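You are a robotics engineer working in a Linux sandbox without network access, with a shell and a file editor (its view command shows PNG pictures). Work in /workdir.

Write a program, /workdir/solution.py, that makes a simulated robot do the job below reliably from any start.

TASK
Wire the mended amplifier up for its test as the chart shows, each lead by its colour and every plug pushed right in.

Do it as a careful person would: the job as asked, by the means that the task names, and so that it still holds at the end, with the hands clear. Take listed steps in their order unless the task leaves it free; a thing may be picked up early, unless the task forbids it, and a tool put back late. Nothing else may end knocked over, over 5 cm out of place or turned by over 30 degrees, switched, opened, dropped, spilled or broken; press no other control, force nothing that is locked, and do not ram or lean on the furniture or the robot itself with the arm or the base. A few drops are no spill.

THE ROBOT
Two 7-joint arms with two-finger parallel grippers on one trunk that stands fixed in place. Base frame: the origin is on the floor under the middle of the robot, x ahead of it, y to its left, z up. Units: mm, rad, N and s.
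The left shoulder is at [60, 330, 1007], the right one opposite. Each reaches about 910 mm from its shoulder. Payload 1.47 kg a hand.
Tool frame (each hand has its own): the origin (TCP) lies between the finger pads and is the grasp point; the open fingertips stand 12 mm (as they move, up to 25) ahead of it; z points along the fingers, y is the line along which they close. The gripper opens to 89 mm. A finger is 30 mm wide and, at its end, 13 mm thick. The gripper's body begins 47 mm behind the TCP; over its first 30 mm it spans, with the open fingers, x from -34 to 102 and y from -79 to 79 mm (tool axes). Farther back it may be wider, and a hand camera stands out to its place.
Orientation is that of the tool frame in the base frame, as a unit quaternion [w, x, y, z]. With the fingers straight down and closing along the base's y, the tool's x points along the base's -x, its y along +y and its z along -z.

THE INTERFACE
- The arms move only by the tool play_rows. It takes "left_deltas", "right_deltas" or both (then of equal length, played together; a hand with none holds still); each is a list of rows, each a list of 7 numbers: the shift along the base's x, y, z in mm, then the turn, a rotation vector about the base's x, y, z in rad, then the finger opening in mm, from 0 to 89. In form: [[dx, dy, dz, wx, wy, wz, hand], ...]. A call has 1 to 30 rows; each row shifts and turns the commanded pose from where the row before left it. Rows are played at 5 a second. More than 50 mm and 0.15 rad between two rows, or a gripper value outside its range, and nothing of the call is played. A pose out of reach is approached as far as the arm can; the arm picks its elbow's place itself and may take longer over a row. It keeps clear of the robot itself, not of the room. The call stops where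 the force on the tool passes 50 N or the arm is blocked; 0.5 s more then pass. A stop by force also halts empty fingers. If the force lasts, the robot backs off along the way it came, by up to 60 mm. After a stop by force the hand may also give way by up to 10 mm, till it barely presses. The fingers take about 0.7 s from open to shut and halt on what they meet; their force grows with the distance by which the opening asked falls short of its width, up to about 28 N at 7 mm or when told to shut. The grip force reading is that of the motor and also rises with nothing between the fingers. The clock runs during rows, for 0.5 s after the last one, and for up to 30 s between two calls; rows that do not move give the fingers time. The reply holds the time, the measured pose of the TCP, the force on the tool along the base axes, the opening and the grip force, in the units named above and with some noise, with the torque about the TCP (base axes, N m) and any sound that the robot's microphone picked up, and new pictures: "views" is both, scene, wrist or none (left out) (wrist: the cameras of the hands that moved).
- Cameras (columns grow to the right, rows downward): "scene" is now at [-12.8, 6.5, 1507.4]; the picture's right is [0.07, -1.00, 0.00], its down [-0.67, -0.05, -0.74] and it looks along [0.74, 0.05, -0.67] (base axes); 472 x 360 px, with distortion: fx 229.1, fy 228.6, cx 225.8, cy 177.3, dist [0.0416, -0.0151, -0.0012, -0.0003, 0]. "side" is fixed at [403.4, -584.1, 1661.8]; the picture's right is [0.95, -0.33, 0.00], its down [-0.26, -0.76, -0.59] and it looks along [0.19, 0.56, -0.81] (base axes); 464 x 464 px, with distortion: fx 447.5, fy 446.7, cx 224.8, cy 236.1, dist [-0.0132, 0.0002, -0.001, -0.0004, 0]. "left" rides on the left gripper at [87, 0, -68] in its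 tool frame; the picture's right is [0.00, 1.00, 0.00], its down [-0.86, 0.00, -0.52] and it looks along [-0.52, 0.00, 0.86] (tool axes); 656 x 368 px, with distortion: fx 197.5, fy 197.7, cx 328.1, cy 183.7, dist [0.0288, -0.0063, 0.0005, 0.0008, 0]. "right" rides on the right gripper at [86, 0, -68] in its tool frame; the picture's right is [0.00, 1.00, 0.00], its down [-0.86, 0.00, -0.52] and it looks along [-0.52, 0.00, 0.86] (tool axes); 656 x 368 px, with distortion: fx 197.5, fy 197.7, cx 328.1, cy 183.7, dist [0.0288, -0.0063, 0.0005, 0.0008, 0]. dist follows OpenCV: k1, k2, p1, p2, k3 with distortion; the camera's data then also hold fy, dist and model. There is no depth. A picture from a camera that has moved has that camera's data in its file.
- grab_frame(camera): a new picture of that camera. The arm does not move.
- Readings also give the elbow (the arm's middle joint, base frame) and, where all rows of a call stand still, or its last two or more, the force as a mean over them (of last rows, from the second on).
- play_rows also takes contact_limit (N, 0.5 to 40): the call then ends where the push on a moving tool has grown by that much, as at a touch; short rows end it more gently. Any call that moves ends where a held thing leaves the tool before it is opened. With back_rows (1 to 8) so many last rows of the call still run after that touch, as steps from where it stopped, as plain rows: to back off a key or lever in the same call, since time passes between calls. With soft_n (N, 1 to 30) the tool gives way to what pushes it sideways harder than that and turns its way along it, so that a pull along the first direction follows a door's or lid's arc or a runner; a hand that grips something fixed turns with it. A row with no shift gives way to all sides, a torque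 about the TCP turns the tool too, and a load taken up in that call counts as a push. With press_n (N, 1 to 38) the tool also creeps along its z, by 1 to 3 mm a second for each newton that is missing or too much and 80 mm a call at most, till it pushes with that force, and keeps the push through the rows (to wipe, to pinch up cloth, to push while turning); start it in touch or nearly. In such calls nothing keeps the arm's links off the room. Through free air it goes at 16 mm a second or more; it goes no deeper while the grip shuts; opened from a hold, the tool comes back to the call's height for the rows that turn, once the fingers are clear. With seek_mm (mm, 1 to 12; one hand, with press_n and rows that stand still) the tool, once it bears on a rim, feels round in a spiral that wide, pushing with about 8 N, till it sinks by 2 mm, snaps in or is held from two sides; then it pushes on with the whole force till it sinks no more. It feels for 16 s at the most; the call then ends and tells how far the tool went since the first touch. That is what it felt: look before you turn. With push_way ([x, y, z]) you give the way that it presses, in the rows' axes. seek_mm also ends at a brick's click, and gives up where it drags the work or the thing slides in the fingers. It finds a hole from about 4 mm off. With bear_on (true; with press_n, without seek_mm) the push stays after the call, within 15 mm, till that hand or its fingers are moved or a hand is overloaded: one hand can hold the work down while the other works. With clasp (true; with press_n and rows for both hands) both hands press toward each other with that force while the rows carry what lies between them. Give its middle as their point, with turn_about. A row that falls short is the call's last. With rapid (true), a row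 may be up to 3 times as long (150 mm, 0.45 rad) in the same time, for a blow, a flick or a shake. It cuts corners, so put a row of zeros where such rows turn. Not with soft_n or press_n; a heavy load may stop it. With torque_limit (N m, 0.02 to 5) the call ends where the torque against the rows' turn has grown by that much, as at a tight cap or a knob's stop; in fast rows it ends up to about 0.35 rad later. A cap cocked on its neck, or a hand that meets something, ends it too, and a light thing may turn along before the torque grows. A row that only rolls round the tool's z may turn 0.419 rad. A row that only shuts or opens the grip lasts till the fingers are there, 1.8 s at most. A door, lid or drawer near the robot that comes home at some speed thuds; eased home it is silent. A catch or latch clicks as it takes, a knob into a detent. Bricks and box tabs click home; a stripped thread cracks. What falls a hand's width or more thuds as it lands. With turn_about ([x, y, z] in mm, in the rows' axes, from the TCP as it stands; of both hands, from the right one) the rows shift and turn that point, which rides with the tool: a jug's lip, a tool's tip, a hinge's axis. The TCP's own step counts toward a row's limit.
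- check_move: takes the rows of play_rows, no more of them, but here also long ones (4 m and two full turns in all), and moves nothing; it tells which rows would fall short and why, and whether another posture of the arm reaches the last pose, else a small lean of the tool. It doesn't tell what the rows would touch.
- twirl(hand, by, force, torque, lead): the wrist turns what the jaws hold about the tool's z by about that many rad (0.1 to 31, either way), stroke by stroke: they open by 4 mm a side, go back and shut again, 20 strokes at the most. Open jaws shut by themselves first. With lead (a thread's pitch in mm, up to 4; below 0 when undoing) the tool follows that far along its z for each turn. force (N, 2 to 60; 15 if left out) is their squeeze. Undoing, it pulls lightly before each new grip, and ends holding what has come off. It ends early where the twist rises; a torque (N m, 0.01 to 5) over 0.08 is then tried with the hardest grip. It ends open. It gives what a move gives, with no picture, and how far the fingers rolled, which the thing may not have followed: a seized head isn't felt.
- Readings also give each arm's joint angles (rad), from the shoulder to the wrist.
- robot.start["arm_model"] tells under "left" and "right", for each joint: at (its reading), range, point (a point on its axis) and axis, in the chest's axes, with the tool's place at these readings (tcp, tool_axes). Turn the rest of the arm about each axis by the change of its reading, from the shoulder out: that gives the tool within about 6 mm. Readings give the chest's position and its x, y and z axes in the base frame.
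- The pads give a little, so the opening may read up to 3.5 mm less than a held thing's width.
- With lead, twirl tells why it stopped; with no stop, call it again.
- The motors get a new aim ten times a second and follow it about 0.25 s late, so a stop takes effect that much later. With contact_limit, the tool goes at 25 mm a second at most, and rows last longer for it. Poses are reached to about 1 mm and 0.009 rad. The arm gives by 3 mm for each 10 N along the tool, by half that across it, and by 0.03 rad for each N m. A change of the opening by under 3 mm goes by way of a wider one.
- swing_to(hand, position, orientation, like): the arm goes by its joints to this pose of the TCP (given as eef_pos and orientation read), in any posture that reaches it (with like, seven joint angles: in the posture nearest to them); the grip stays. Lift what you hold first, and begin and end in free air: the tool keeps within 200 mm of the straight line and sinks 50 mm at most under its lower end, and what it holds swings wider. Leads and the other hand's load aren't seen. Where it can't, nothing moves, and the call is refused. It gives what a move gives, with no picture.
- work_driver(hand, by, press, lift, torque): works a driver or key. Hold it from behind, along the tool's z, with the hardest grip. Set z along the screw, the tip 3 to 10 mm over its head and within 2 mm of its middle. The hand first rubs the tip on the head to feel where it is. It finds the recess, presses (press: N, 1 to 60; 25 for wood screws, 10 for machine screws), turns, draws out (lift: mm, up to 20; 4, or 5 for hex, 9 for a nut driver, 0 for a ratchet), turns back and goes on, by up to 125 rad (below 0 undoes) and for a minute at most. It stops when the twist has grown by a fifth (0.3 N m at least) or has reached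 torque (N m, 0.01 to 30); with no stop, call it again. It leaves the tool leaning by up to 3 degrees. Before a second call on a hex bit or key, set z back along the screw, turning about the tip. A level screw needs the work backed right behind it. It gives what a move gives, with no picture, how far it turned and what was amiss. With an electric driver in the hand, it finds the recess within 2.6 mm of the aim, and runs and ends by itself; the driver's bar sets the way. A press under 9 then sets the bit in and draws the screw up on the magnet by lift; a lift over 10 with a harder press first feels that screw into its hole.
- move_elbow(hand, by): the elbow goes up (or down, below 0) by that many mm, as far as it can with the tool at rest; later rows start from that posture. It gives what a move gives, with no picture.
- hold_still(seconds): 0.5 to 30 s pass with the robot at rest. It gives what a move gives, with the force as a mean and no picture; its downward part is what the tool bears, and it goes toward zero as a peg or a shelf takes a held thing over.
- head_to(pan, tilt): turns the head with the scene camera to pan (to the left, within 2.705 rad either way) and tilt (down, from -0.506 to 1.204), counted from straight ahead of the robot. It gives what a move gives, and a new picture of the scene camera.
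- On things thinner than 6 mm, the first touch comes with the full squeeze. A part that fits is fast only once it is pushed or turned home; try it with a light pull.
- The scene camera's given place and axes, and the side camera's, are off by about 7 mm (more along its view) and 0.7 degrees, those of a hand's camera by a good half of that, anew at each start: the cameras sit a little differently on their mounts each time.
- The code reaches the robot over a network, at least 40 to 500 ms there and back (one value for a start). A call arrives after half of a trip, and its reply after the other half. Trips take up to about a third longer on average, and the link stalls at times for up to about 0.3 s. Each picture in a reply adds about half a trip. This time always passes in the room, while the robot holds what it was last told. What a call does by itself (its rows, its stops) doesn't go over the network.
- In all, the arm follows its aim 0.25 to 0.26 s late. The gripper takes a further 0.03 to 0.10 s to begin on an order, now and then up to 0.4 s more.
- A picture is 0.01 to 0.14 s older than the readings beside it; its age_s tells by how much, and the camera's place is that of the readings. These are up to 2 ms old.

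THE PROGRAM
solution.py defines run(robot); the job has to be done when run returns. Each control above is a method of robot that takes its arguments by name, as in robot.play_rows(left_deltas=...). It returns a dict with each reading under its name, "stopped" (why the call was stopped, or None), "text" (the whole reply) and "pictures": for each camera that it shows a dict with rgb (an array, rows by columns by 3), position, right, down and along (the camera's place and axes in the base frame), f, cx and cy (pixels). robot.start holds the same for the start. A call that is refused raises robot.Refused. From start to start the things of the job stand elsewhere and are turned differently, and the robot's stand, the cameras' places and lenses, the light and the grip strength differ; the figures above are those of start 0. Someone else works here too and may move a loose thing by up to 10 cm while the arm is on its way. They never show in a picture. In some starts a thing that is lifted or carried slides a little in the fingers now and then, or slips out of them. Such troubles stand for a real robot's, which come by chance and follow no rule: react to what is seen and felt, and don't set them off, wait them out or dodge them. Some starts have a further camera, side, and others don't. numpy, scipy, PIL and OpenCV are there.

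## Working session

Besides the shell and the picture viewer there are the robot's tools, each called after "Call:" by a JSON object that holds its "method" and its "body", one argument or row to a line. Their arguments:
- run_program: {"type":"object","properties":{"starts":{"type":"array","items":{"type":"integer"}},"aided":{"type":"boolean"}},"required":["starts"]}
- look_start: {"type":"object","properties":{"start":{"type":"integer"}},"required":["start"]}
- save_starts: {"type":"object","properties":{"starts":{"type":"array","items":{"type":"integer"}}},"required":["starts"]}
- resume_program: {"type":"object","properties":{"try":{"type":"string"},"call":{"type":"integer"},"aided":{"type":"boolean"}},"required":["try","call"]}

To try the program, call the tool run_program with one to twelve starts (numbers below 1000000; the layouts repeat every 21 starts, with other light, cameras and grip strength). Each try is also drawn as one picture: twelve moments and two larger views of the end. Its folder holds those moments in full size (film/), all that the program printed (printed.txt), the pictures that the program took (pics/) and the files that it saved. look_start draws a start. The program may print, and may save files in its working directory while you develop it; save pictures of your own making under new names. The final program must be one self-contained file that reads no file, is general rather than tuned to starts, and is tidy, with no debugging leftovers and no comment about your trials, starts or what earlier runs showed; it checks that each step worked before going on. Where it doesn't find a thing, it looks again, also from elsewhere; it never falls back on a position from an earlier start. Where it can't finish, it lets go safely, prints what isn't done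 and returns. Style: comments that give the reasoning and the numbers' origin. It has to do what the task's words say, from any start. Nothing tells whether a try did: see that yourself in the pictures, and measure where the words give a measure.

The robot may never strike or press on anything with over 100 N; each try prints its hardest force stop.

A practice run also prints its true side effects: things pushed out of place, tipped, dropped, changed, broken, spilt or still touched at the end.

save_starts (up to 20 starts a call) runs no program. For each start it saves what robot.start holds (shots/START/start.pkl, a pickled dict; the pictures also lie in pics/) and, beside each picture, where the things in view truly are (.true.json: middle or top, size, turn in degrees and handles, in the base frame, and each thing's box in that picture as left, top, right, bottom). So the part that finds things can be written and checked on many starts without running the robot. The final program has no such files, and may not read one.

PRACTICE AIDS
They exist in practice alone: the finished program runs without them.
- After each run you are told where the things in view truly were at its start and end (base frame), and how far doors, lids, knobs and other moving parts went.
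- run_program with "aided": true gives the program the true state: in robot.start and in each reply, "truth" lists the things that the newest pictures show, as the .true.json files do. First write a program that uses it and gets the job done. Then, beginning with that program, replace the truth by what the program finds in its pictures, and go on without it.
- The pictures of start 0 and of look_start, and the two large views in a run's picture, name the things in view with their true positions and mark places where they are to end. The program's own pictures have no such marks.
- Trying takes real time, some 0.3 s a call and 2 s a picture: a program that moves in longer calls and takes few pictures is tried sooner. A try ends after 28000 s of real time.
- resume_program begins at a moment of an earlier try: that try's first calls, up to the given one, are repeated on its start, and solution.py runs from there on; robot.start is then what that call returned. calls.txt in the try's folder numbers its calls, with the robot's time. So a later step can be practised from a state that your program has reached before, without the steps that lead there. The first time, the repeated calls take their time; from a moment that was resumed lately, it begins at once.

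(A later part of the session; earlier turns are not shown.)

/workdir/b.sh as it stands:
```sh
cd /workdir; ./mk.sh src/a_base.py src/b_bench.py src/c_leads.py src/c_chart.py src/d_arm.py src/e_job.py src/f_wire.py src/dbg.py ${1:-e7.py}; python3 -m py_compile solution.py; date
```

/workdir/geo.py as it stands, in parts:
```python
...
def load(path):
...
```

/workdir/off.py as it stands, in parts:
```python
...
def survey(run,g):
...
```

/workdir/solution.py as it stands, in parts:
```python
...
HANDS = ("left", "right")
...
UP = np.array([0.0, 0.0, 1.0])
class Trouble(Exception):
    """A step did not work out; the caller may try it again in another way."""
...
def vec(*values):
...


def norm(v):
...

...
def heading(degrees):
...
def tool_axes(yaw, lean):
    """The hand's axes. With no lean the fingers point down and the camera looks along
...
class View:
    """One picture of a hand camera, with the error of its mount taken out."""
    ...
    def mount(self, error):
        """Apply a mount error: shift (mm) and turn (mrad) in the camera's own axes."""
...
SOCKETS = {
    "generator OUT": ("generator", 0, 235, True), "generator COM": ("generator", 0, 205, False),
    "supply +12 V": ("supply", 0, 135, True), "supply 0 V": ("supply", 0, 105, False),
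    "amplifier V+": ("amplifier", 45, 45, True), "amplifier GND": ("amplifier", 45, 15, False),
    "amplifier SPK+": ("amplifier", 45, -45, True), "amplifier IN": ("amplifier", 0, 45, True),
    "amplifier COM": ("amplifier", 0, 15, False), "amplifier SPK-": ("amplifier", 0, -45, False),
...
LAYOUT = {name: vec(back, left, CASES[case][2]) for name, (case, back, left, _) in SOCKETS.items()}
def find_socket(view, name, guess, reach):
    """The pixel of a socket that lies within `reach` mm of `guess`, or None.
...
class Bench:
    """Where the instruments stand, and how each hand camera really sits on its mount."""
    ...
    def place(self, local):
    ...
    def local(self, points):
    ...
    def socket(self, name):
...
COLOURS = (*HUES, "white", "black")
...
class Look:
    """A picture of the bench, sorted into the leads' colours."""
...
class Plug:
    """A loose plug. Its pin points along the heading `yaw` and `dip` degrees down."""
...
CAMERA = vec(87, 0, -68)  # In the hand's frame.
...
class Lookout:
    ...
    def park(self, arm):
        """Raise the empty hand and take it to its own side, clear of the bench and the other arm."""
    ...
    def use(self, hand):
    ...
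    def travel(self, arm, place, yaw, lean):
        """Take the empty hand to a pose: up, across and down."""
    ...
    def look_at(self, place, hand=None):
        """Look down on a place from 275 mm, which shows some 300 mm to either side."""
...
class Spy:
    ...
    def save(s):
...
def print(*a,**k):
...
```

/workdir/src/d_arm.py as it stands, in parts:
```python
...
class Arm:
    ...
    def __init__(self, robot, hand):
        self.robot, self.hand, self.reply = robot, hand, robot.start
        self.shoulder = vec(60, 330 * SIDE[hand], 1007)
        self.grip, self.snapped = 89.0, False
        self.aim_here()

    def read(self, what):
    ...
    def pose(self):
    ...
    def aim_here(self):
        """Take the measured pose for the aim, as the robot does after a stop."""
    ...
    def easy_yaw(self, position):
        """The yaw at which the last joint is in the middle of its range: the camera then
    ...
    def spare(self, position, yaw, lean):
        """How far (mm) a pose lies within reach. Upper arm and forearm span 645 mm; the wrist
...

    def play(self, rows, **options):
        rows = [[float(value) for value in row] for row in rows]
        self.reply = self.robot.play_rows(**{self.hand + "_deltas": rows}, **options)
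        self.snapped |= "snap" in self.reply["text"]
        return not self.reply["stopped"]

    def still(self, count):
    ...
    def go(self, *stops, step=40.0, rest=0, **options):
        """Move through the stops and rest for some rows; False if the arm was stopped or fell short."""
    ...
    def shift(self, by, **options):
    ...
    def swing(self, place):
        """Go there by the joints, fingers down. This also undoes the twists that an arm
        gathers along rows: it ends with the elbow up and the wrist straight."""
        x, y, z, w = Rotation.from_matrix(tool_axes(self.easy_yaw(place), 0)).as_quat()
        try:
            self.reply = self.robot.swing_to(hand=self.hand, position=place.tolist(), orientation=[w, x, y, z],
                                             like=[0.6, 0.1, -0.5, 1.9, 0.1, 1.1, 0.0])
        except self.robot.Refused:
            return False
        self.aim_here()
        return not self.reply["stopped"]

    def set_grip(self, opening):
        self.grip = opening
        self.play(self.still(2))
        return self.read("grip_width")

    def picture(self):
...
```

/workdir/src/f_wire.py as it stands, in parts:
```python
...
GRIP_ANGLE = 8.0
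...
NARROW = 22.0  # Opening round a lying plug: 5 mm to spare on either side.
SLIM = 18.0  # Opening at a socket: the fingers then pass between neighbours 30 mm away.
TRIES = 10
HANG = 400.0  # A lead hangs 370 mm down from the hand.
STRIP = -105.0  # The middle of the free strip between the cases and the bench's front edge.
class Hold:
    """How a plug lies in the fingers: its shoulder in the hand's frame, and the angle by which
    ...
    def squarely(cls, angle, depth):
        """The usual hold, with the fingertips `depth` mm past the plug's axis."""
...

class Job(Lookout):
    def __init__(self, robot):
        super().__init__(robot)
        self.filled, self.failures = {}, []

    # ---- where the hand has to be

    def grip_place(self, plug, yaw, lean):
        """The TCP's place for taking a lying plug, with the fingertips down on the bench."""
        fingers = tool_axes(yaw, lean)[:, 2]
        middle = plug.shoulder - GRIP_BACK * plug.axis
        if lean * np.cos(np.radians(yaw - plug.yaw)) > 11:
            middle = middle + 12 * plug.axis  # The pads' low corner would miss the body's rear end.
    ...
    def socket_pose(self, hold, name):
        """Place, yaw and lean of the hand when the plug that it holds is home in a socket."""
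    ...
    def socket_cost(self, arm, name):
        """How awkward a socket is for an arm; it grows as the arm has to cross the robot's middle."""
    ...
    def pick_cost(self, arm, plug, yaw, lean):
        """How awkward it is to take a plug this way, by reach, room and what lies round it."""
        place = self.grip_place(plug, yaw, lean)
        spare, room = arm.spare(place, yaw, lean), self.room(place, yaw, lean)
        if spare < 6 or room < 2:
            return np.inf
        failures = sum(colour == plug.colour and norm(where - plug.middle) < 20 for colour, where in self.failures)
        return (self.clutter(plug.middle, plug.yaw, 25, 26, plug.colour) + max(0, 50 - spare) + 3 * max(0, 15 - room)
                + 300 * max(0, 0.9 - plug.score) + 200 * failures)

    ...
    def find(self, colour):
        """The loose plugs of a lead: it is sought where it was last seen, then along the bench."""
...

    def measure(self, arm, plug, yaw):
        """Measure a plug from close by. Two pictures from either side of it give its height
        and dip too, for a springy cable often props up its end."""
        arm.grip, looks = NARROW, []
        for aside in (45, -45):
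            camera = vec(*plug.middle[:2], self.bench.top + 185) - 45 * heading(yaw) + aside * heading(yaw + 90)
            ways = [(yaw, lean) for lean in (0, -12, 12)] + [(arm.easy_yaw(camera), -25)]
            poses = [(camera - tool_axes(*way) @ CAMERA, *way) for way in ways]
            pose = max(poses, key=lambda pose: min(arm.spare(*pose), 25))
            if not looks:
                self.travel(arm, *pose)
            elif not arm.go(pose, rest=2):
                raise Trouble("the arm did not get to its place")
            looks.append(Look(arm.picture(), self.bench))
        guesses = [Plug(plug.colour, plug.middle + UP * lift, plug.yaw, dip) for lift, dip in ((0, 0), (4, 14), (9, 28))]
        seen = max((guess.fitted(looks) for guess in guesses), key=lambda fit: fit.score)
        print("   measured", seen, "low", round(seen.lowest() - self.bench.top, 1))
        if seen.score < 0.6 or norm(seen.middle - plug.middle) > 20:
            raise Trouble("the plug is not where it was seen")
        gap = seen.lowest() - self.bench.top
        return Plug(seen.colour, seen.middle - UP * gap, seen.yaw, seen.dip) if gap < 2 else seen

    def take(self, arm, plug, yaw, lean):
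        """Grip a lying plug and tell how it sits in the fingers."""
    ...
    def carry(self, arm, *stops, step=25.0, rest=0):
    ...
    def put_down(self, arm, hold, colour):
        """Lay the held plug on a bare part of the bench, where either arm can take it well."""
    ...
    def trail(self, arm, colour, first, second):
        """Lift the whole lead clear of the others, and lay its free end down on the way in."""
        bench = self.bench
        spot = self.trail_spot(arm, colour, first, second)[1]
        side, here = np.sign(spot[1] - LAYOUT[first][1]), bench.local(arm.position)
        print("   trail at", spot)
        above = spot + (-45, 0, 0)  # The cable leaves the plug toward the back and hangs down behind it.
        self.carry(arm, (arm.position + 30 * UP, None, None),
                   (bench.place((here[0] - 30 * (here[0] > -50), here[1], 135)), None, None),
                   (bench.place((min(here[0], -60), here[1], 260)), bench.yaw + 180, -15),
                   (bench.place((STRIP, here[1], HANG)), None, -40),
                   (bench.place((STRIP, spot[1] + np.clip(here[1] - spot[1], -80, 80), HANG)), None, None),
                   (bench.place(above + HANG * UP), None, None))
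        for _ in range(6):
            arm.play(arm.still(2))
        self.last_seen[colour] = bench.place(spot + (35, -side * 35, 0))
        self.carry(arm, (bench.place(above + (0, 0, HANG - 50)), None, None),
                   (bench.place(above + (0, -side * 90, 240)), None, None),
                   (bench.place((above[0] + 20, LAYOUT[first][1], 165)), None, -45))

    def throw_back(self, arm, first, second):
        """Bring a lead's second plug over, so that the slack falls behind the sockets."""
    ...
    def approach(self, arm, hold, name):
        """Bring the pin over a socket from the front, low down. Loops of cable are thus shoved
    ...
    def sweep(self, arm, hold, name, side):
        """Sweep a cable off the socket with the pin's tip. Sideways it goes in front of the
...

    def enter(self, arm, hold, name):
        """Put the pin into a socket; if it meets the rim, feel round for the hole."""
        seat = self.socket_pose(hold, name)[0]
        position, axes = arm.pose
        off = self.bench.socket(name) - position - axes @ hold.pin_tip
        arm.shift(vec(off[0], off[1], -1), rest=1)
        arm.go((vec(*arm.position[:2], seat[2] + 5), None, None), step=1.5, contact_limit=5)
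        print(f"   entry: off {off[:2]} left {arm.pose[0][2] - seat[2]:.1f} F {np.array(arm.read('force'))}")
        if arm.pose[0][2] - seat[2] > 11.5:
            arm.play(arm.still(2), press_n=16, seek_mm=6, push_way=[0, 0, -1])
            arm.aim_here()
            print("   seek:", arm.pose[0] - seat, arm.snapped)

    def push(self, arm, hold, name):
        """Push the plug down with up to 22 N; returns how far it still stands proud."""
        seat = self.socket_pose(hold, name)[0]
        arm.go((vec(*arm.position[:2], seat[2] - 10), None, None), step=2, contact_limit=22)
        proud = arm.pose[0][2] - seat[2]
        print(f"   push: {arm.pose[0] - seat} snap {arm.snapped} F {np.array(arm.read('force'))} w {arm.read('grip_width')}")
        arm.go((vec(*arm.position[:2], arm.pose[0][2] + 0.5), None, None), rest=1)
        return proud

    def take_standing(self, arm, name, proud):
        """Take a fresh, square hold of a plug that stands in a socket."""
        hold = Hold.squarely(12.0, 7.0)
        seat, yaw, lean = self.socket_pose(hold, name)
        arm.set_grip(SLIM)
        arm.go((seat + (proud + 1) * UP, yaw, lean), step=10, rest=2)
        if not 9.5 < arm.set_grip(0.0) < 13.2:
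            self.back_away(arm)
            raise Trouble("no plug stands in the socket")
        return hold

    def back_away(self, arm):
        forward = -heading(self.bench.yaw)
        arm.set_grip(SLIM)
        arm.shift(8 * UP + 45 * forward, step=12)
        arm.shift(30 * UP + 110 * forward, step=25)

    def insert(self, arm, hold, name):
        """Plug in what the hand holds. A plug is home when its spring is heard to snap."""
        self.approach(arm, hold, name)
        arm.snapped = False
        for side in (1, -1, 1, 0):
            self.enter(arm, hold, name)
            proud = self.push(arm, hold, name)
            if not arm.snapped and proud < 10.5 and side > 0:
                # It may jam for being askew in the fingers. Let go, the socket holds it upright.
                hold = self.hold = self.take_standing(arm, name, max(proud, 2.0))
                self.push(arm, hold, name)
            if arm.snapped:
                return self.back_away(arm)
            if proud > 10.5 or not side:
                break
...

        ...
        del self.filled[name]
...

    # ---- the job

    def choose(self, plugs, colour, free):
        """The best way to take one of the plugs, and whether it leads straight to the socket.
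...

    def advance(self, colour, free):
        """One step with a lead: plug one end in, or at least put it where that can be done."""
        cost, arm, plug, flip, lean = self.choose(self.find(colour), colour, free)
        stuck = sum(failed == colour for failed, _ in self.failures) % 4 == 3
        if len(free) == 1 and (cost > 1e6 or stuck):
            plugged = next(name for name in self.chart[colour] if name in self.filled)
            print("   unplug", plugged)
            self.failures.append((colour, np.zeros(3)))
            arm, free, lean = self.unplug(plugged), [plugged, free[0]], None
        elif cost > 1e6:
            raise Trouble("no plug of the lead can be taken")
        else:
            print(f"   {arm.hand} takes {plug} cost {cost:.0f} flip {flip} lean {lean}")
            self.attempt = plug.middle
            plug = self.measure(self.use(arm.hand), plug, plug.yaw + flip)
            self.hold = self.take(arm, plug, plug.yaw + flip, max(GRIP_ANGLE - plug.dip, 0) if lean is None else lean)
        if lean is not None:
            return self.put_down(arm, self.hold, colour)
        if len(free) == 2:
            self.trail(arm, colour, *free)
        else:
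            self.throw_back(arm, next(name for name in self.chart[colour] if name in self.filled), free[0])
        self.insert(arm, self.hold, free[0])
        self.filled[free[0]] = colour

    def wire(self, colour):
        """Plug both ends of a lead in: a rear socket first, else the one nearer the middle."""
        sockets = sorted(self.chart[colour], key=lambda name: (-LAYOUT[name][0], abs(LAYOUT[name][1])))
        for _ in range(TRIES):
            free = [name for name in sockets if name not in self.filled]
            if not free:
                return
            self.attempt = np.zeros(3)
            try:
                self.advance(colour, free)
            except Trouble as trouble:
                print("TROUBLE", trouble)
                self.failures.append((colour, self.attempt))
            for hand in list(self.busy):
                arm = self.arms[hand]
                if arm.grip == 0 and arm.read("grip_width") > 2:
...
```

```bash
cd /workdir; python3 tr.py 012_start2 red 42 78 | grep -v "cont': 8" | sed 's/ q \[[^]]*\]//' | cut -c1-170; grep -h "push:" runs/012*/notes.txt | grep True | sed 's/.*F \[//; s/\].*//' | awk '{printf "%s ", $3}'
```

```text
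42 l [692.2  54.2 826.9] F [-0.7 -0.3  0.1] T [0.01, 0.03, 0.03] w 11.8 ([714.0, 54.0, 811.0], 0, [790.0, 832.0]) {} 
43 l [693.5  54.6 813.1] F [0.9 0.1 3.1] T [0.02, -0.08, -0.03] w 11.8 ([715.0, 55.0, 797.0], 0, [776.0, 818.0]) {'cont': 5} 
44 l [693.   54.6 808.1] F [-8.4  4.4 19. ] T [0.13, -0.15, 0.03] w 11.8 ([715.0, 55.0, 793.0], 1, [771.0, 814.0]) {'cont': 22} 
45 l [693.4  54.8 808.6] F [ 4.  -1.2  0.7] T [-0.05, -0.17, -0.05] w 11.8 ([715.0, 55.0, 793.0], 0, [772.0, 814.0]) {} 
46 l [693.4  54.8 808.4] F [-0.3 -0.5 -0.1] T [0.01, -0.04, -0.03] w 17.3 ([715.0, 55.0, 793.0], 0, [772.0, 814.0]) {} 
47 l [696.2  54.1 809.4] F [-0.8 -0.1  0.3] T [0.02, -0.01, 0.0] w 17.3 ([715.0, 55.0, 793.0], 0, [772.0, 814.0]) {} 
48 l [696.1  54.2 809.3] F [-0.7  0.7  0. ] T [0.02, -0.01, 0.0] w 11.5 ([715.0, 54.0, 793.0], 1, [772.0, 814.0]) {} 
49 l [695.5  54.2 808.2] F [-10.4   5.6  17.5] T [0.13, 0.04, 0.11] w 11.5 ([715.0, 54.0, 792.0], 1, [771.0, 814.0]) {'cont': 22} 
50 l [695.8  54.3 808.4] F [-0.8  0.5  2.6] T [0.01, 0.01, 0.02] w 11.5 ([715.0, 54.0, 792.0], 1, [771.0, 814.0]) {} 
51 l [695.2  54.2 820.3] F [-0.1  0.2 -0.4] T [0.02, -0.03, -0.01] w 11.5 ([714.0, 54.0, 804.0], 1, [783.0, 825.0]) {} 
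56 l [695.7  53.8 830.4] F [ 0.2 -0.6 -0.7] T [0.01, 0.02, -0.01] w 11.5 ([715.0, 54.0, 814.0], 0, [793.0, 835.0]) {} 
57 l [696.7  54.9 829.5] F [-0.5  0.8  0.7] T [0.0, 0.01, 0.0] w 11.5 ([716.0, 55.0, 813.0], 0, [792.0, 834.0]) {} 
58 l [696.2  55.  817.9] F [-0.3 -0.1 -1.5] T [-0.01, -0.03, 0.04] w 11.5 ([715.0, 55.0, 802.0], 0, [781.0, 823.0]) {'cont': 5} 
59 l [696.2  54.8 808.7] F [-10.7   4.9  14.4] T [0.18, 0.05, 0.06] w 11.5 ([715.0, 55.0, 793.0], 0, [772.0, 814.0]) {'cont': 22} 
60 l [696.5  54.9 809. ] F [ 0.9 -1.4 -2.4] T [0.05, 0.02, -0.02] w 11.5 ([715.0, 55.0, 793.0], 0, [772.0, 814.0]) {} 
61 l [697.   54.1 824.2] F [ 0.9 -0.5  0.4] T [0.01, -0.02, 0.01] w 11.5 ([716.0, 54.0, 808.0], 1, [787.0, 829.0]) {} 
68 l [696.9  54.4 828.3] F [-0.1  0.1  0.6] T [0.01, 0.02, 0.03] w 11.5 ([716.0, 55.0, 812.0], 1, [791.0, 833.0]) {} 
69 l [696.9  54.4 828.3] F [ 0.3 -0.5 -0.7] T [0.0, -0.04, 0.02] w 11.5 ([716.0, 55.0, 812.0], 1, [791.0, 833.0]) {} 
70 l [696.4  54.7 817.7] F [ 0.2 -0.5 -0.1] T [-0.01, -0.03, -0.01] w 11.5 ([715.0, 55.0, 802.0], 1, [780.0, 823.0]) {'cont': 5} 
71 l [696.   54.6 806.5] F [-9.1  3.6 11.4] T [0.17, 0.06, 0.06] w 11.5 ([715.0, 55.0, 790.0], 0, [769.0, 811.0]) {'cont': 22} SNAP
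72 l [696.3  54.6 806.7] F [-2.8  2.3 -0.4] T [0.13, 0.05, 0.02] w 11.5 ([715.0, 55.0, 790.0], 1, [769.0, 812.0]) {} 
73 l [697.   53.7 807.9] F [-2.   2.2  1.2] T [0.08, 0.06, -0.02] w 17.7 ([715.0, 55.0, 790.0], 1, [769.0, 812.0]) {} 
74 l [652.  54. 815.] F [ 0.1 -0.7 -0.9] T [-0.02, 0.04, -0.01] w 17.7 ([715.0, 55.0, 790.0], 1, [769.0, 812.0]) {} 
75 l [541.6  54.2 845.7] F [-0.1 -0.2  0.1] T [0.03, 0.0, 0.0] w 17.7 ([579.0, -88.0, 749.0], 73, [736.0, 763.0]) {} 
76 l [ 542.2   53.6 1000.1] F [-0.3  0.1  0.3] T [-0.02, 0.02, -0.06] w 17.7 ([715.0, 55.0, 790.0], 1, [769.0, 812.0]) {} 
78 r [494.7 -79.9 922.4] F [-0.8 -0.4  0.4] T [-0.04, 0.03, -0.01] w 88.9 ([579.0, -88.0, 749.0], 73, [736.0, 763.0]) {} 
13.2 17.6 12.7 21.5 11.9 17.9 15.1 16.7 16.7 19.4 12.1 12.3 10.6 15. 16.3 20.3 16.7 16.2 11.5 11.3 21.1 14. 16.9 17. 15.9 10.6 15. 13.8 13.5 11.4 15.2 10.7 17.8 13.6 16.3 15.3 15.9 15.4 15.3 12. 11. 11.2 15.6 16.1 17.4 10.1 13.5 14.4 15.3 14.7 11.2 15.5 16.1 12.6 16.8 14.6 14.9 
```

```bash
cd /workdir; cp -r src src_012; python3 - <<'E'
import re
p='src/f_wire.py'; s=open(p).read()
def rep(a,b,cnt=1):
    global s
    assert s.count(a)>=1,a
    s=s.replace(a,b,cnt)
def between(a,b,new):
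    global s
    i=s.index(a); j=s.index(b,i); s=s[:i]+new+s[j:]

between('''        arm.grip, looks = NARROW, []''','''        guesses = [Plug(plug.colour, plug.middle + UP * lift''','''        def hover(aside, yaw, lean):
            # The plug is kept 14 degrees off the fingers' direction; they hide what lies beyond 38.
            camera = vec(*plug.middle[:2], self.bench.top + 185) + aside * heading(plug.yaw + 90)
            camera -= 180 * np.tan(np.radians(lean + 14)) * heading(yaw)
            return camera - tool_axes(yaw, lean) @ CAMERA, yaw, lean

        ways = [(grip_yaw, lean) for lean in (0, -12, 12, -25)] + [(arm.easy_yaw(plug.middle), -25)]
        way = max(ways, key=lambda way: min(20, *(arm.spare(*hover(aside, *way)) for aside in (45, -45))))
        arm.grip = NARROW
        self.travel(arm, *hover(45, *way))
        looks = [Look(arm.picture(), self.bench)]
        if not arm.go(hover(-45, *way), rest=2):
            raise Trouble("the arm did not get to its place")
        looks.append(Look(arm.picture(), self.bench))
''')
rep('def measure(self, arm, plug, yaw):','def measure(self, arm, plug, grip_yaw):')
rep('''        for _ in range(6):
            arm.play(arm.still(2))
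''','''        arm.play(arm.still(20))  # The hanging end swings; that dies away within 4 s.
''')
between('    def enter(self','    def take_standing(self','''    def enter(self, arm, hold, name):
        """Put the pin into a socket; if it meets the rim, feel round for the hole."""
        seat = self.socket_pose(hold, name)[0]
        position, axes = arm.pose
        off = self.bench.socket(name) - position - axes @ hold.pin_tip
        arm.shift(vec(off[0], off[1], -1), rest=1)
        arm.go((vec(*arm.position[:2], seat[2] + 5), None, None), step=1.5, contact_limit=5)
        print(f"   entry: off {off[:2]} left {arm.pose[0][2] - seat[2]:.1f} F {np.array(arm.read('force'))}")
        if arm.pose[0][2] - seat[2] > ENTERED:
            arm.play(arm.still(2), press_n=16, seek_mm=6, push_way=[0, 0, -1])
            arm.aim_here()
            print("   seek:", arm.pose[0] - seat, arm.snapped)
        return arm.pose[0][2] - seat[2] <= ENTERED

    def push(self, arm, hold, name):
        """Push the plug down hard; returns how far it then stands proud. The spring takes about
        15 N. Under load the arm gives askew, which would jam the pin, so each step also
        yields to what pushes the hand sideways."""
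        seat = self.socket_pose(hold, name)[0]
        step = vec(0, 0, -np.clip(arm.pose[0][2] - seat[2] + 7, 8, 14))
        trace = []
        for _ in range(8):
            if not arm.shift(step, step=3.0, rest=2):
                break
            force = np.array(arm.read("force"))
            trace.append(f"{force} {arm.pose[0][2] - seat[2]:.1f}{'*' * arm.snapped}")
            wanted = 19.0 if arm.snapped else 28.0
            if force[2] > wanted - 3 and norm(force[:2]) < 0.35 * force[2]:
                break
            step = np.clip(vec(0.2, 0.15, 0.6) * (force - wanted * UP), -7, 4)  # The arm's give, mm per N.
        proud = arm.pose[0][2] - seat[2]
        print(f"   push: snap {arm.snapped} w {arm.read('grip_width')}", *trace)
        arm.go((arm.pose[0] + 0.5 * UP, None, None), rest=1)
        return proud

''')
between('    def insert(self','    # ---- the job','''    def insert(self, arm, name):
        """Plug in what the hand holds. A plug is home when its spring is heard to snap."""
        self.approach(arm, self.hold, name)
        arm.snapped = False
        for side in (1, -1, 1, 0):
            if not self.enter(arm, self.hold, name):
                break
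            proud = self.push(arm, self.hold, name)
            if not arm.snapped and side > 0:
                # It may have slid or turned in the fingers. Let go, the socket holds it upright.
                self.take_standing(arm, name, max(proud, 2.0))
                self.push(arm, self.hold, name)
            if arm.snapped:
                return self.back_away(arm)
            if side:
                self.sweep(arm, self.hold, name, side)
        self.carry(arm, (arm.position + 25 * UP, None, None), step=5)
        raise Trouble("the plug did not go in")

    def take_plugged(self, name):
        """Go to a plug that was left in a socket and take hold of it."""
        arm = self.use(min(HANDS, key=lambda hand: self.socket_cost(self.arms[hand], name)))
        seat, yaw, lean = self.socket_pose(STANDING, name)
        forward, arm.grip = -heading(self.bench.yaw), SLIM
        self.travel(arm, seat + 40 * UP + 150 * forward, yaw, lean)
        arm.go((seat + 8 * UP + (45 + LAYOUT[name][0]) * forward, None, None), step=20)
        self.take_standing(arm, name, 0.0)
        return arm

    def unplug(self, name):
        """Pull a plug out again, to lay its lead out anew."""
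        del self.filled[name]
        arm = self.take_plugged(name)
        self.carry(arm, (arm.position + 25 * UP, None, None), step=3)
        arm.popped = False
        return arm

''')
between('    def take_standing(self','    def back_away(self','''    def take_standing(self, arm, name, proud):
        """Take a fresh, square hold of a plug that stands in a socket."""
        seat, yaw, lean = self.socket_pose(STANDING, name)
        arm.set_grip(SLIM)
        arm.go((seat + (proud + 1) * UP, yaw, lean), step=10, rest=2)
        if not 9.5 < arm.set_grip(0.0) < 13.2:
            self.back_away(arm)
            raise Trouble("no plug stands in the socket")
        self.hold = STANDING

''')
rep('''class Job(Lookout):
    def __init__(self, robot):
        super().__init__(robot)
        self.filled, self.failures = {}, []
''','''STANDING = Hold.squarely(12.0, 7.0)


class Job(Lookout):
    def __init__(self, robot):
        super().__init__(robot)
        self.filled = {}  # The colour of the plug in each socket.
        self.failures = []  # Where the lead at hand was taken in vain since its last plug went in.
        self.hold = STANDING
''')
rep('''failures = sum(colour == plug.colour and norm(where - plug.middle) < 20 for colour, where in self.failures)''','''failures = sum(norm(where - plug.middle) < 20 for where in self.failures)''')
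rep('TRIES = 10\n','ENTERED = 11.5  # A plug less proud than this has its 15 mm pin in the hole.\n')
s=s[:s.index('    def advance(self')]+'''    def advance(self, colour, free):
        """One step with a lead: plug one end in, or at least put it where that can be done."""
        cost, arm, plug, flip, lean = self.choose(self.find(colour), colour, free)
        plugged = next((name for name in self.chart[colour] if name in self.filled), None)
        self.failures.append(np.zeros(3) if plug is None else plug.middle)
        if plugged and (cost > 1e6 or len(self.failures) > 5):
            print("   unplug", plugged)
            arm, free, lean = self.unplug(plugged), [plugged, free[0]], None
        elif cost > 1e6:
            raise Trouble("no plug of the lead can be taken")
        else:
            print(f"   {arm.hand} takes {plug} cost {cost:.0f} flip {flip} lean {lean}")
            plug = self.measure(self.use(arm.hand), plug, plug.yaw + flip)
            self.hold = self.take(arm, plug, plug.yaw + flip, max(GRIP_ANGLE - plug.dip, 0) if lean is None else lean)
        if lean is not None:
            return self.put_down(arm, self.hold, colour)
        if len(free) == 2:
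            self.trail(arm, colour, *free)
        else:
            self.throw_back(arm, plugged, free[0])
        self.insert(arm, free[0])
        self.filled[free[0]] = colour
        self.failures.clear()

    def withdraw(self, colour):
        """Lay down what a hand may still hold, and park it."""
        for hand in list(self.busy):
            arm = self.arms[hand]
            if arm.grip == 0 and arm.read("grip_width") > 2:
                self.put_down(arm, self.hold, colour)
            self.park(arm)

    def wire(self, colour):
        """Plug both ends of a lead in: a rear socket first, else the one nearer the middle."""
        sockets = sorted(self.chart[colour], key=lambda name: (-LAYOUT[name][0], abs(LAYOUT[name][1])))
        self.failures.clear()
        for _ in range(12):
            free = [name for name in sockets if name not in self.filled]
            if not free:
                return
            try:
                self.advance(colour, free)
            except Trouble as trouble:
                print(f"TROUBLE {colour} lead: {trouble}")
            self.withdraw(colour)

    def order(self):
        """Leads with a rear socket come first, as plugs in front would bar the hand's way to it;
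        among equals, those that lie in the strip, which the others need."""
        def rank(colour):
            return (-max(LAYOUT[name][0] for name in self.chart[colour]),
                    abs(self.bench.local(self.last_seen[colour])[1]))
        return sorted(COLOURS, key=rank)

    def check(self):
        """Look whether all plugs are still in. A socket that shows bare is tried by hand; if a
        plug was heard to pop out and none shows bare, they all are, until it snaps back."""
        views = [self.look_at(self.bench.place((-50, left, 0))).view for left in (150, -120)]
        bare = [name for name in self.filled
                if any(find_socket(view, name, self.bench.socket(name), 2) is not None for view in views)]
        popped = any(arm.popped for arm in self.arms.values())
        print("check: bare", bare, "popped", popped)
        for arm in self.arms.values():
            arm.popped = False
        for name in bare or popped * sorted(self.filled, key=lambda name: LAYOUT[name][0]):
            colour = self.filled[name]
            try:
                arm = self.take_plugged(name)
            except Trouble as trouble:
                print(f"TROUBLE {name}: {trouble}")
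                del self.filled[name]
                self.withdraw(colour)
                continue
            arm.snapped = False
            self.push(arm, STANDING, name)
            self.back_away(arm)
            self.withdraw(colour)
            if arm.snapped and not bare:
                break
'''
open(p,'w').write(s)
p='src/d_arm.py'; s=open(p).read()
rep('self.grip, self.snapped = 89.0, False','self.grip = 89.0\n        self.snapped = self.popped = False  # Heard: a plug going home, a plug coming out.')
rep('''        self.reply = self.robot.play_rows(**{self.hand + "_deltas": rows}, **options)
        self.snapped |= "snap" in self.reply["text"]
        return not self.reply["stopped"]
''','''        return self.heed(self.robot.play_rows(**{self.hand + "_deltas": rows}, **options))
''')
rep('''    def play(self, rows''','''    def heed(self, reply):
        """Take in the reply to a move; False if that was stopped."""
        heard = "".join(line for line in reply["text"].splitlines() if line.startswith("heard"))
        self.reply = reply
        self.snapped |= "snap" in heard
        self.popped |= "pop" in heard
        return not reply["stopped"]

    def play(self, rows''')
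between('''        try:
            self.reply = self.robot.swing_to''','    def set_grip','''        try:
            arrived = self.heed(self.robot.swing_to(hand=self.hand, position=place.tolist(), orientation=[w, x, y, z],
                                                    like=[0.6, 0.1, -0.5, 1.9, 0.1, 1.1, 0.0]))
        except self.robot.Refused:
            return False
        self.aim_here()
        return arrived

''')
open(p,'w').write(s)
E
cat > src/e7.py <<'E'
def run(robot):
    robot=Spy(robot); job=Job(robot)
    try:
        job.survey()
        b=dict(job.bench.__dict__); b['sightings']=[]; pickle.dump(b,open('bench.pkl','wb'))
        for _ in range(3):
            for c in job.order():
                job.wire(c)
            job.check()
            if len(job.filled)==14: break
        job.look_at(job.bench.place((10,0,0)))
        print('MISSING',[n for n in SOCKETS if n not in job.filled])
    except Exception:
        import traceback; print('CRASH',traceback.format_exc())
    finally:
        robot.save()
E
cp src/e7.py e7.py; rm src/e7.py
cat > t16.py <<'E'
from off import *
# would find_socket call a filled socket bare?
import importlib.util
sp=importlib.util.spec_from_file_location('S','solution.py'); S=importlib.util.module_from_spec(sp); sp.loader.exec_module(S)
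for run in sys.argv[1:]:
    L=pickle.load(open(f'runs/{run}/log.pkl','rb')); b=S.Bench(); b.__dict__.update(pickle.load(open(f'runs/{run}/bench.pkl','rb')))
    G=[i for i,l in enumerate(L) if l[0]=='grab_frame']
    for n in G[-9:]:
        h=L[n][1]['camera']; v=S.View(L[n][2]['pictures'][h],h,None,89).mount(b.mounts[h])
        print(run,n,np.round(b.local(v.position)),[k for k in S.SOCKETS if S.find_socket(v,k,b.socket(k),2) is not None])
E
bash b.sh; python3 t16.py 012_start0 012_start2 012_start5 012_start13; grep -h -o "grasp_force.*" /dev/null; python3 - <<'E'
import pickle,glob
for r in sorted(glob.glob('/workdir/runs/01[02]_*')):
    L=pickle.load(open(r+'/log.pkl','rb')); print(r[-11:],max(o.get('left_grasp_force',0) for _,_,o in L),max(o.get('right_grasp_force',0) for _,_,o in L),end='; ')
E
```

```text
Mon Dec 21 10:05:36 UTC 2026
012_start0 379 [-50. 121. 187.] ['generator COM']
012_start0 396 [  4.  -4. 273.] ['meter COM']
012_start0 398 [-101.  373.  275.] []
012_start0 400 [-60. 398. 188.] []
012_start0 402 [-107.  476.  186.] []
012_start0 427 [-117. -204.  281.] ['speaker +']
012_start0 429 [ -61. -256.  190.] []
012_start0 431 [-119. -186.  190.] []
012_start0 449 [  5.  -3. 275.] []
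012_start2 354 [-60. 143. 186.] ['generator COM']
012_start2 371 [ 12.   1. 276.] ['meter COM']
012_start2 373 [-52. 422. 275.] []
012_start2 375 [-12. 371. 185.] []
012_start2 377 [ -1. 461. 185.] []
012_start2 403 [-118. -203.  270.] ['speaker +']
012_start2 405 [ -36. -226.  180.] []
012_start2 407 [ -99. -161.  181.] []
012_start2 424 [ 13.  -1. 275.] []
012_start5 358 [-39. 151. 190.] ['generator COM']
012_start5 375 [ 11.   2. 281.] ['meter COM']
012_start5 377 [-117.  405.  279.] []
012_start5 379 [-65. 364. 191.] []
012_start5 381 [-74. 457. 191.] []
012_start5 407 [-113.   10.  282.] ['speaker +']
012_start5 411 [-143.  -29.  184.] []
012_start5 413 [-61.   6. 185.] []
012_start5 431 [ 14.   1. 283.] []
012_start13 417 [-29. 149. 187.] ['generator COM']
012_start13 434 [  9.   2. 272.] ['meter COM']
012_start13 436 [  2. 427. 274.] []
012_start13 438 [ 54. 387. 184.] []
012_start13 440 [ 40. 478. 183.] []
012_start13 465 [-118. -202.  265.] ['speaker +']
012_start13 467 [ -69. -257.  177.] []
012_start13 469 [-126. -187.  176.] []
012_start13 487 [  9.   1. 274.] []
/010_start0 28.6 29.0; 010_start11 28.7 28.6; 010_start13 28.8 28.7; /010_start2 28.8 28.4; /012_start0 28.6 28.7; 012_start13 28.6 28.5; /012_start2 28.7 28.6; /012_start5 24.6 24.5; 
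```

Call:
{"method": "run_program", "body": {
  "starts": [1,3,4,6],
  "aided": true
}}

```text
start 1: the program ran to its end; ended at 923 s after 416 calls; force stops 0; side effects: none; picture: runs/013_start1/film.png
truly, at the start (base frame, mm): red test lead middle [508.0, -111.0, 743.0]; red plug middle [594.0, -42.0, 748.0], turned 142.0 degrees; red plug middle [553.0, -10.0, 748.0], turned 142.0 degrees; black test lead middle [667.0, -377.0, 745.0]; black plug middle [557.0, -393.0, 748.0], turned -68.0 degrees; black plug middle [577.0, -441.0, 748.0], turned -68.0 degrees; yellow test lead middle [612.0, -247.0, 745.0]; yellow plug middle [605.0, -136.0, 748.0], turned -160.0 degrees; yellow plug middle [556.0, -153.0, 748.0], turned -160.0 degrees; green test lead middle [787.0, 362.0, 745.0]; green plug middle [676.0, 367.0, 748.0], turned -79.0 degrees; green plug middle [686.0, 316.0, 748.0], turned -79.0 degrees; blue test lead middle [513.0, 311.0, 744.0]; blue plug middle [547.0, 206.0, 748.0], turned 32.0 degrees; blue plug middle [592.0, 233.0, 748.0], turned 32.0 degrees; white test lead middle [645.0, 446.0, 745.0]
truly, at the end (base frame, mm): red test lead middle [738.0, 113.0, 824.0]; red plug middle [715.0, 55.0, 790.0], turned -89.0 degrees; red plug middle [670.0, 145.0, 804.0], turned 67.0 degrees; black test lead middle [733.0, 81.0, 825.0]; black plug middle [715.0, 25.0, 790.0], turned -90.0 degrees; black plug middle [670.0, 115.0, 804.0], turned 129.0 degrees; yellow test lead middle [670.0, 122.0, 830.0]; yellow plug middle [670.0, 245.0, 796.0], turned 115.0 degrees; yellow plug middle [670.0, 55.0, 790.0], turned -90.0 degrees; green test lead middle [684.0, 121.0, 879.0]; green plug middle [670.0, 25.0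, 790.0], turned -89.0 degrees; green plug middle [670.0, 215.0, 796.0], turned 139.0 degrees; blue test lead middle [712.0, -63.0, 820.0]; blue plug middle [670.0, -85.0, 786.0], turned 90.0 degrees; blue plug middle [715.0, -35.0, 790.0], turned -90.0 degrees; white test lead middle [682.0, -127.0, 840.0]

start 3: the program ran to its end; ended at 1061 s after 492 calls; force stops 0; side effects: none; picture: runs/013_start3/film.png
truly, at the start (base frame, mm): red test lead middle [600.0, -21.0, 745.0]; red plug middle [598.0, 91.0, 748.0], turned -143.0 degrees; red plug middle [556.0, 60.0, 748.0], turned -143.0 degrees; black test lead middle [747.0, -320.0, 745.0]; black plug middle [638.0, -334.0, 748.0], turned -72.0 degrees; black plug middle [655.0, -382.0, 748.0], turned -66.0 degrees; yellow test lead middle [508.0, -171.0, 743.0]; yellow plug middle [587.0, -94.0, 748.0], turned 148.0 degrees; yellow plug middle [543.0, -66.0, 748.0], turned 148.0 degrees; green test lead middle [759.0, 396.0, 745.0]; green plug middle [648.0, 403.0, 748.0], turned -80.0 degrees; green plug middle [657.0, 352.0, 748.0], turned -80.0 degrees; blue test lead middle [523.0, 289.0, 744.0]; blue plug middle [525.0, 179.0, 748.0], turned 14.0 degrees; blue plug middle [575.0, 192.0, 748.0], turned 14.0 degrees; white test lead middle [702.0, 491.0, 745.0]
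truly, at the end (base frame, mm): red test lead middle [715.0, 131.0, 828.0]; red plug middle [670.0, 195.0, 804.0], turned -91.0 degrees; red plug middle [715.0, 105.0, 791.0], turned -88.0 degrees; black test lead middle [712.0, 113.0, 829.0]; black plug middle [670.0, 165.0, 804.0], turned 89.0 degrees; black plug middle [715.0, 75.0, 792.0], turned -87.0 degrees; yellow test lead middle [684.0, 189.0, 830.0]; yellow plug middle [670.0, 295.0, 796.0], turned 90.0 degrees; yellow plug middle [670.0, 105.0, 790.0], turned -86.0 degrees; green test lead middle [675.0, 147.0, 850.0]; green plug middle [670.0, 75.0, 790.0], turned -90.0 degrees; green plug middle [670.0, 265.0, 796.0], turned -70.0 degrees; blue test lead middle [714.0, -5.0, 821.0]; blue plug middle [670.0, -35.0, 786.0], turned 90.0 degrees; blue plug middle [715.0, 15.0, 790.0], turned -90.0 degrees; white test lead middle [685.0, -75.0, 845.0]

start 4: the program ran to its end; ended at 1093 s after 519 calls; force stops 0; side effects: none; picture: runs/013_start4/film.png
truly, at the start (base frame, mm): red test lead middle [530.0, 77.0, 745.0]; red plug middle [583.0, 173.0, 748.0], turned 165.0 degrees; red plug middle [533.0, 187.0, 748.0], turned 165.0 degrees; black test lead middle [747.0, -345.0, 745.0]; black plug middle [658.0, -280.0, 748.0], turned -113.0 degrees; black plug middle [638.0, -328.0, 748.0], turned -113.0 degrees; yellow test lead middle [550.0, 4.0, 745.0]; yellow plug middle [581.0, 110.0, 748.0], turned 177.0 degrees; yellow plug middle [529.0, 112.0, 748.0], turned 177.0 degrees; green test lead middle [805.0, 443.0, 745.0]; green plug middle [695.0, 457.0, 748.0], turned -83.0 degrees; green plug middle [701.0, 405.0, 748.0], turned -83.0 degrees; blue test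 lead middle [559.0, 397.0, 745.0]; blue plug middle [529.0, 291.0, 748.0], turned -3.0 degrees; blue plug middle [580.0, 288.0, 748.0], turned -3.0 degrees; white test lead middle [776.0, 641.0, 745.0]
truly, at the end (base frame, mm): red test lead middle [701.0, 184.0, 821.0]; red plug middle [670.0, 245.0, 804.0], turned 84.0 degrees; red plug middle [715.0, 155.0, 790.0], turned -90.0 degrees; black test lead middle [704.0, 149.0, 824.0]; black plug middle [670.0, 215.0, 804.0], turned 91.0 degrees; black plug middle [715.0, 125.0, 790.0], turned -88.0 degrees; yellow test lead middle [674.0, 231.0, 827.0]; yellow plug middle [670.0, 345.0, 796.0], turned 89.0 degrees; yellow plug middle [670.0, 155.0, 794.0], turned -112.0 degrees; green test lead middle [667.0, 195.0, 844.0]; green plug middle [670.0, 125.0, 790.0], turned -90.0 degrees; green plug middle [670.0, 315.0, 796.0], turned -46.0 degrees; blue test lead middle [744.0, 41.0, 814.0]; blue plug middle [670.0, 15.0, 786.0], turned 87.0 degrees; blue plug middle [715.0, 65.0, 793.0], turned -100.0 degrees; white test lead middle [658.0, -50.0, 815.0]

start 6: the program ran to its end; ended at 1695 s after 927 calls; force stops 2, the hardest at 50 N; side effects: none; picture: runs/013_start6/film.png
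truly, at the start (base frame, mm): red test lead middle [596.0, -59.0, 745.0]; red plug middle [614.0, 50.0, 748.0], turned -176.0 degrees; red plug middle [562.0, 47.0, 748.0], turned -176.0 degrees; black test lead middle [786.0, -475.0, 745.0]; black plug middle [693.0, -416.0, 748.0], turned -109.0 degrees; black plug middle [676.0, -466.0, 748.0], turned -109.0 degrees; yellow test lead middle [585.0, -269.0, 745.0]; yellow plug middle [619.0, -164.0, 748.0], turned 176.0 degrees; yellow plug middle [568.0, -160.0, 748.0], turned 176.0 degrees; green test lead middle [852.0, 396.0, 745.0]; green plug middle [746.0, 365.0, 748.0], turned -60.0 degrees; green plug middle [772.0, 320.0, 748.0], turned -60.0 degrees; blue test lead middle [534.0, 285.0, 745.0]; blue plug middle [537.0, 175.0, 748.0], turned 15.0 degrees; blue plug middle [587.0, 188.0, 748.0], turned 15.0 degrees; white test lead middle [676.0, 392.0, 745.0]
truly, at the end (base frame, mm): red test lead middle [745.0, 97.0, 827.0]; red plug middle [670.0, 145.0, 804.0], turned -143.0 degrees; red plug middle [715.0, 55.0, 790.0], turned -91.0 degrees; black test lead middle [734.0, 62.0, 825.0]; black plug middle [715.0, 25.0, 790.0], turned -90.0 degrees; black plug middle [670.0, 115.0, 804.0], turned 71.0 degrees; yellow test lead middle [707.0, 137.0, 840.0]; yellow plug middle [670.0, 245.0, 796.0], turned 81.0 degrees; yellow plug middle [670.0, 55.0, 790.0], turned -91.0 degrees; green test lead middle [727.0, 461.0, 745.0]; green plug middle [758.0, 358.0, 748.0], turned 24.0 degrees; green plug middle [732.0, 360.0, 748.0], turned 5.0 degrees; blue test lead middle [735.0, -56.0, 810.0]; blue plug middle [715.0, -35.0, 790.0], turned -89.0 degrees; blue plug middle [670.0, -85.0, 786.0],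 turned 44.0 degrees; white test lead middle [699.0, -143.0, 834.0]
```

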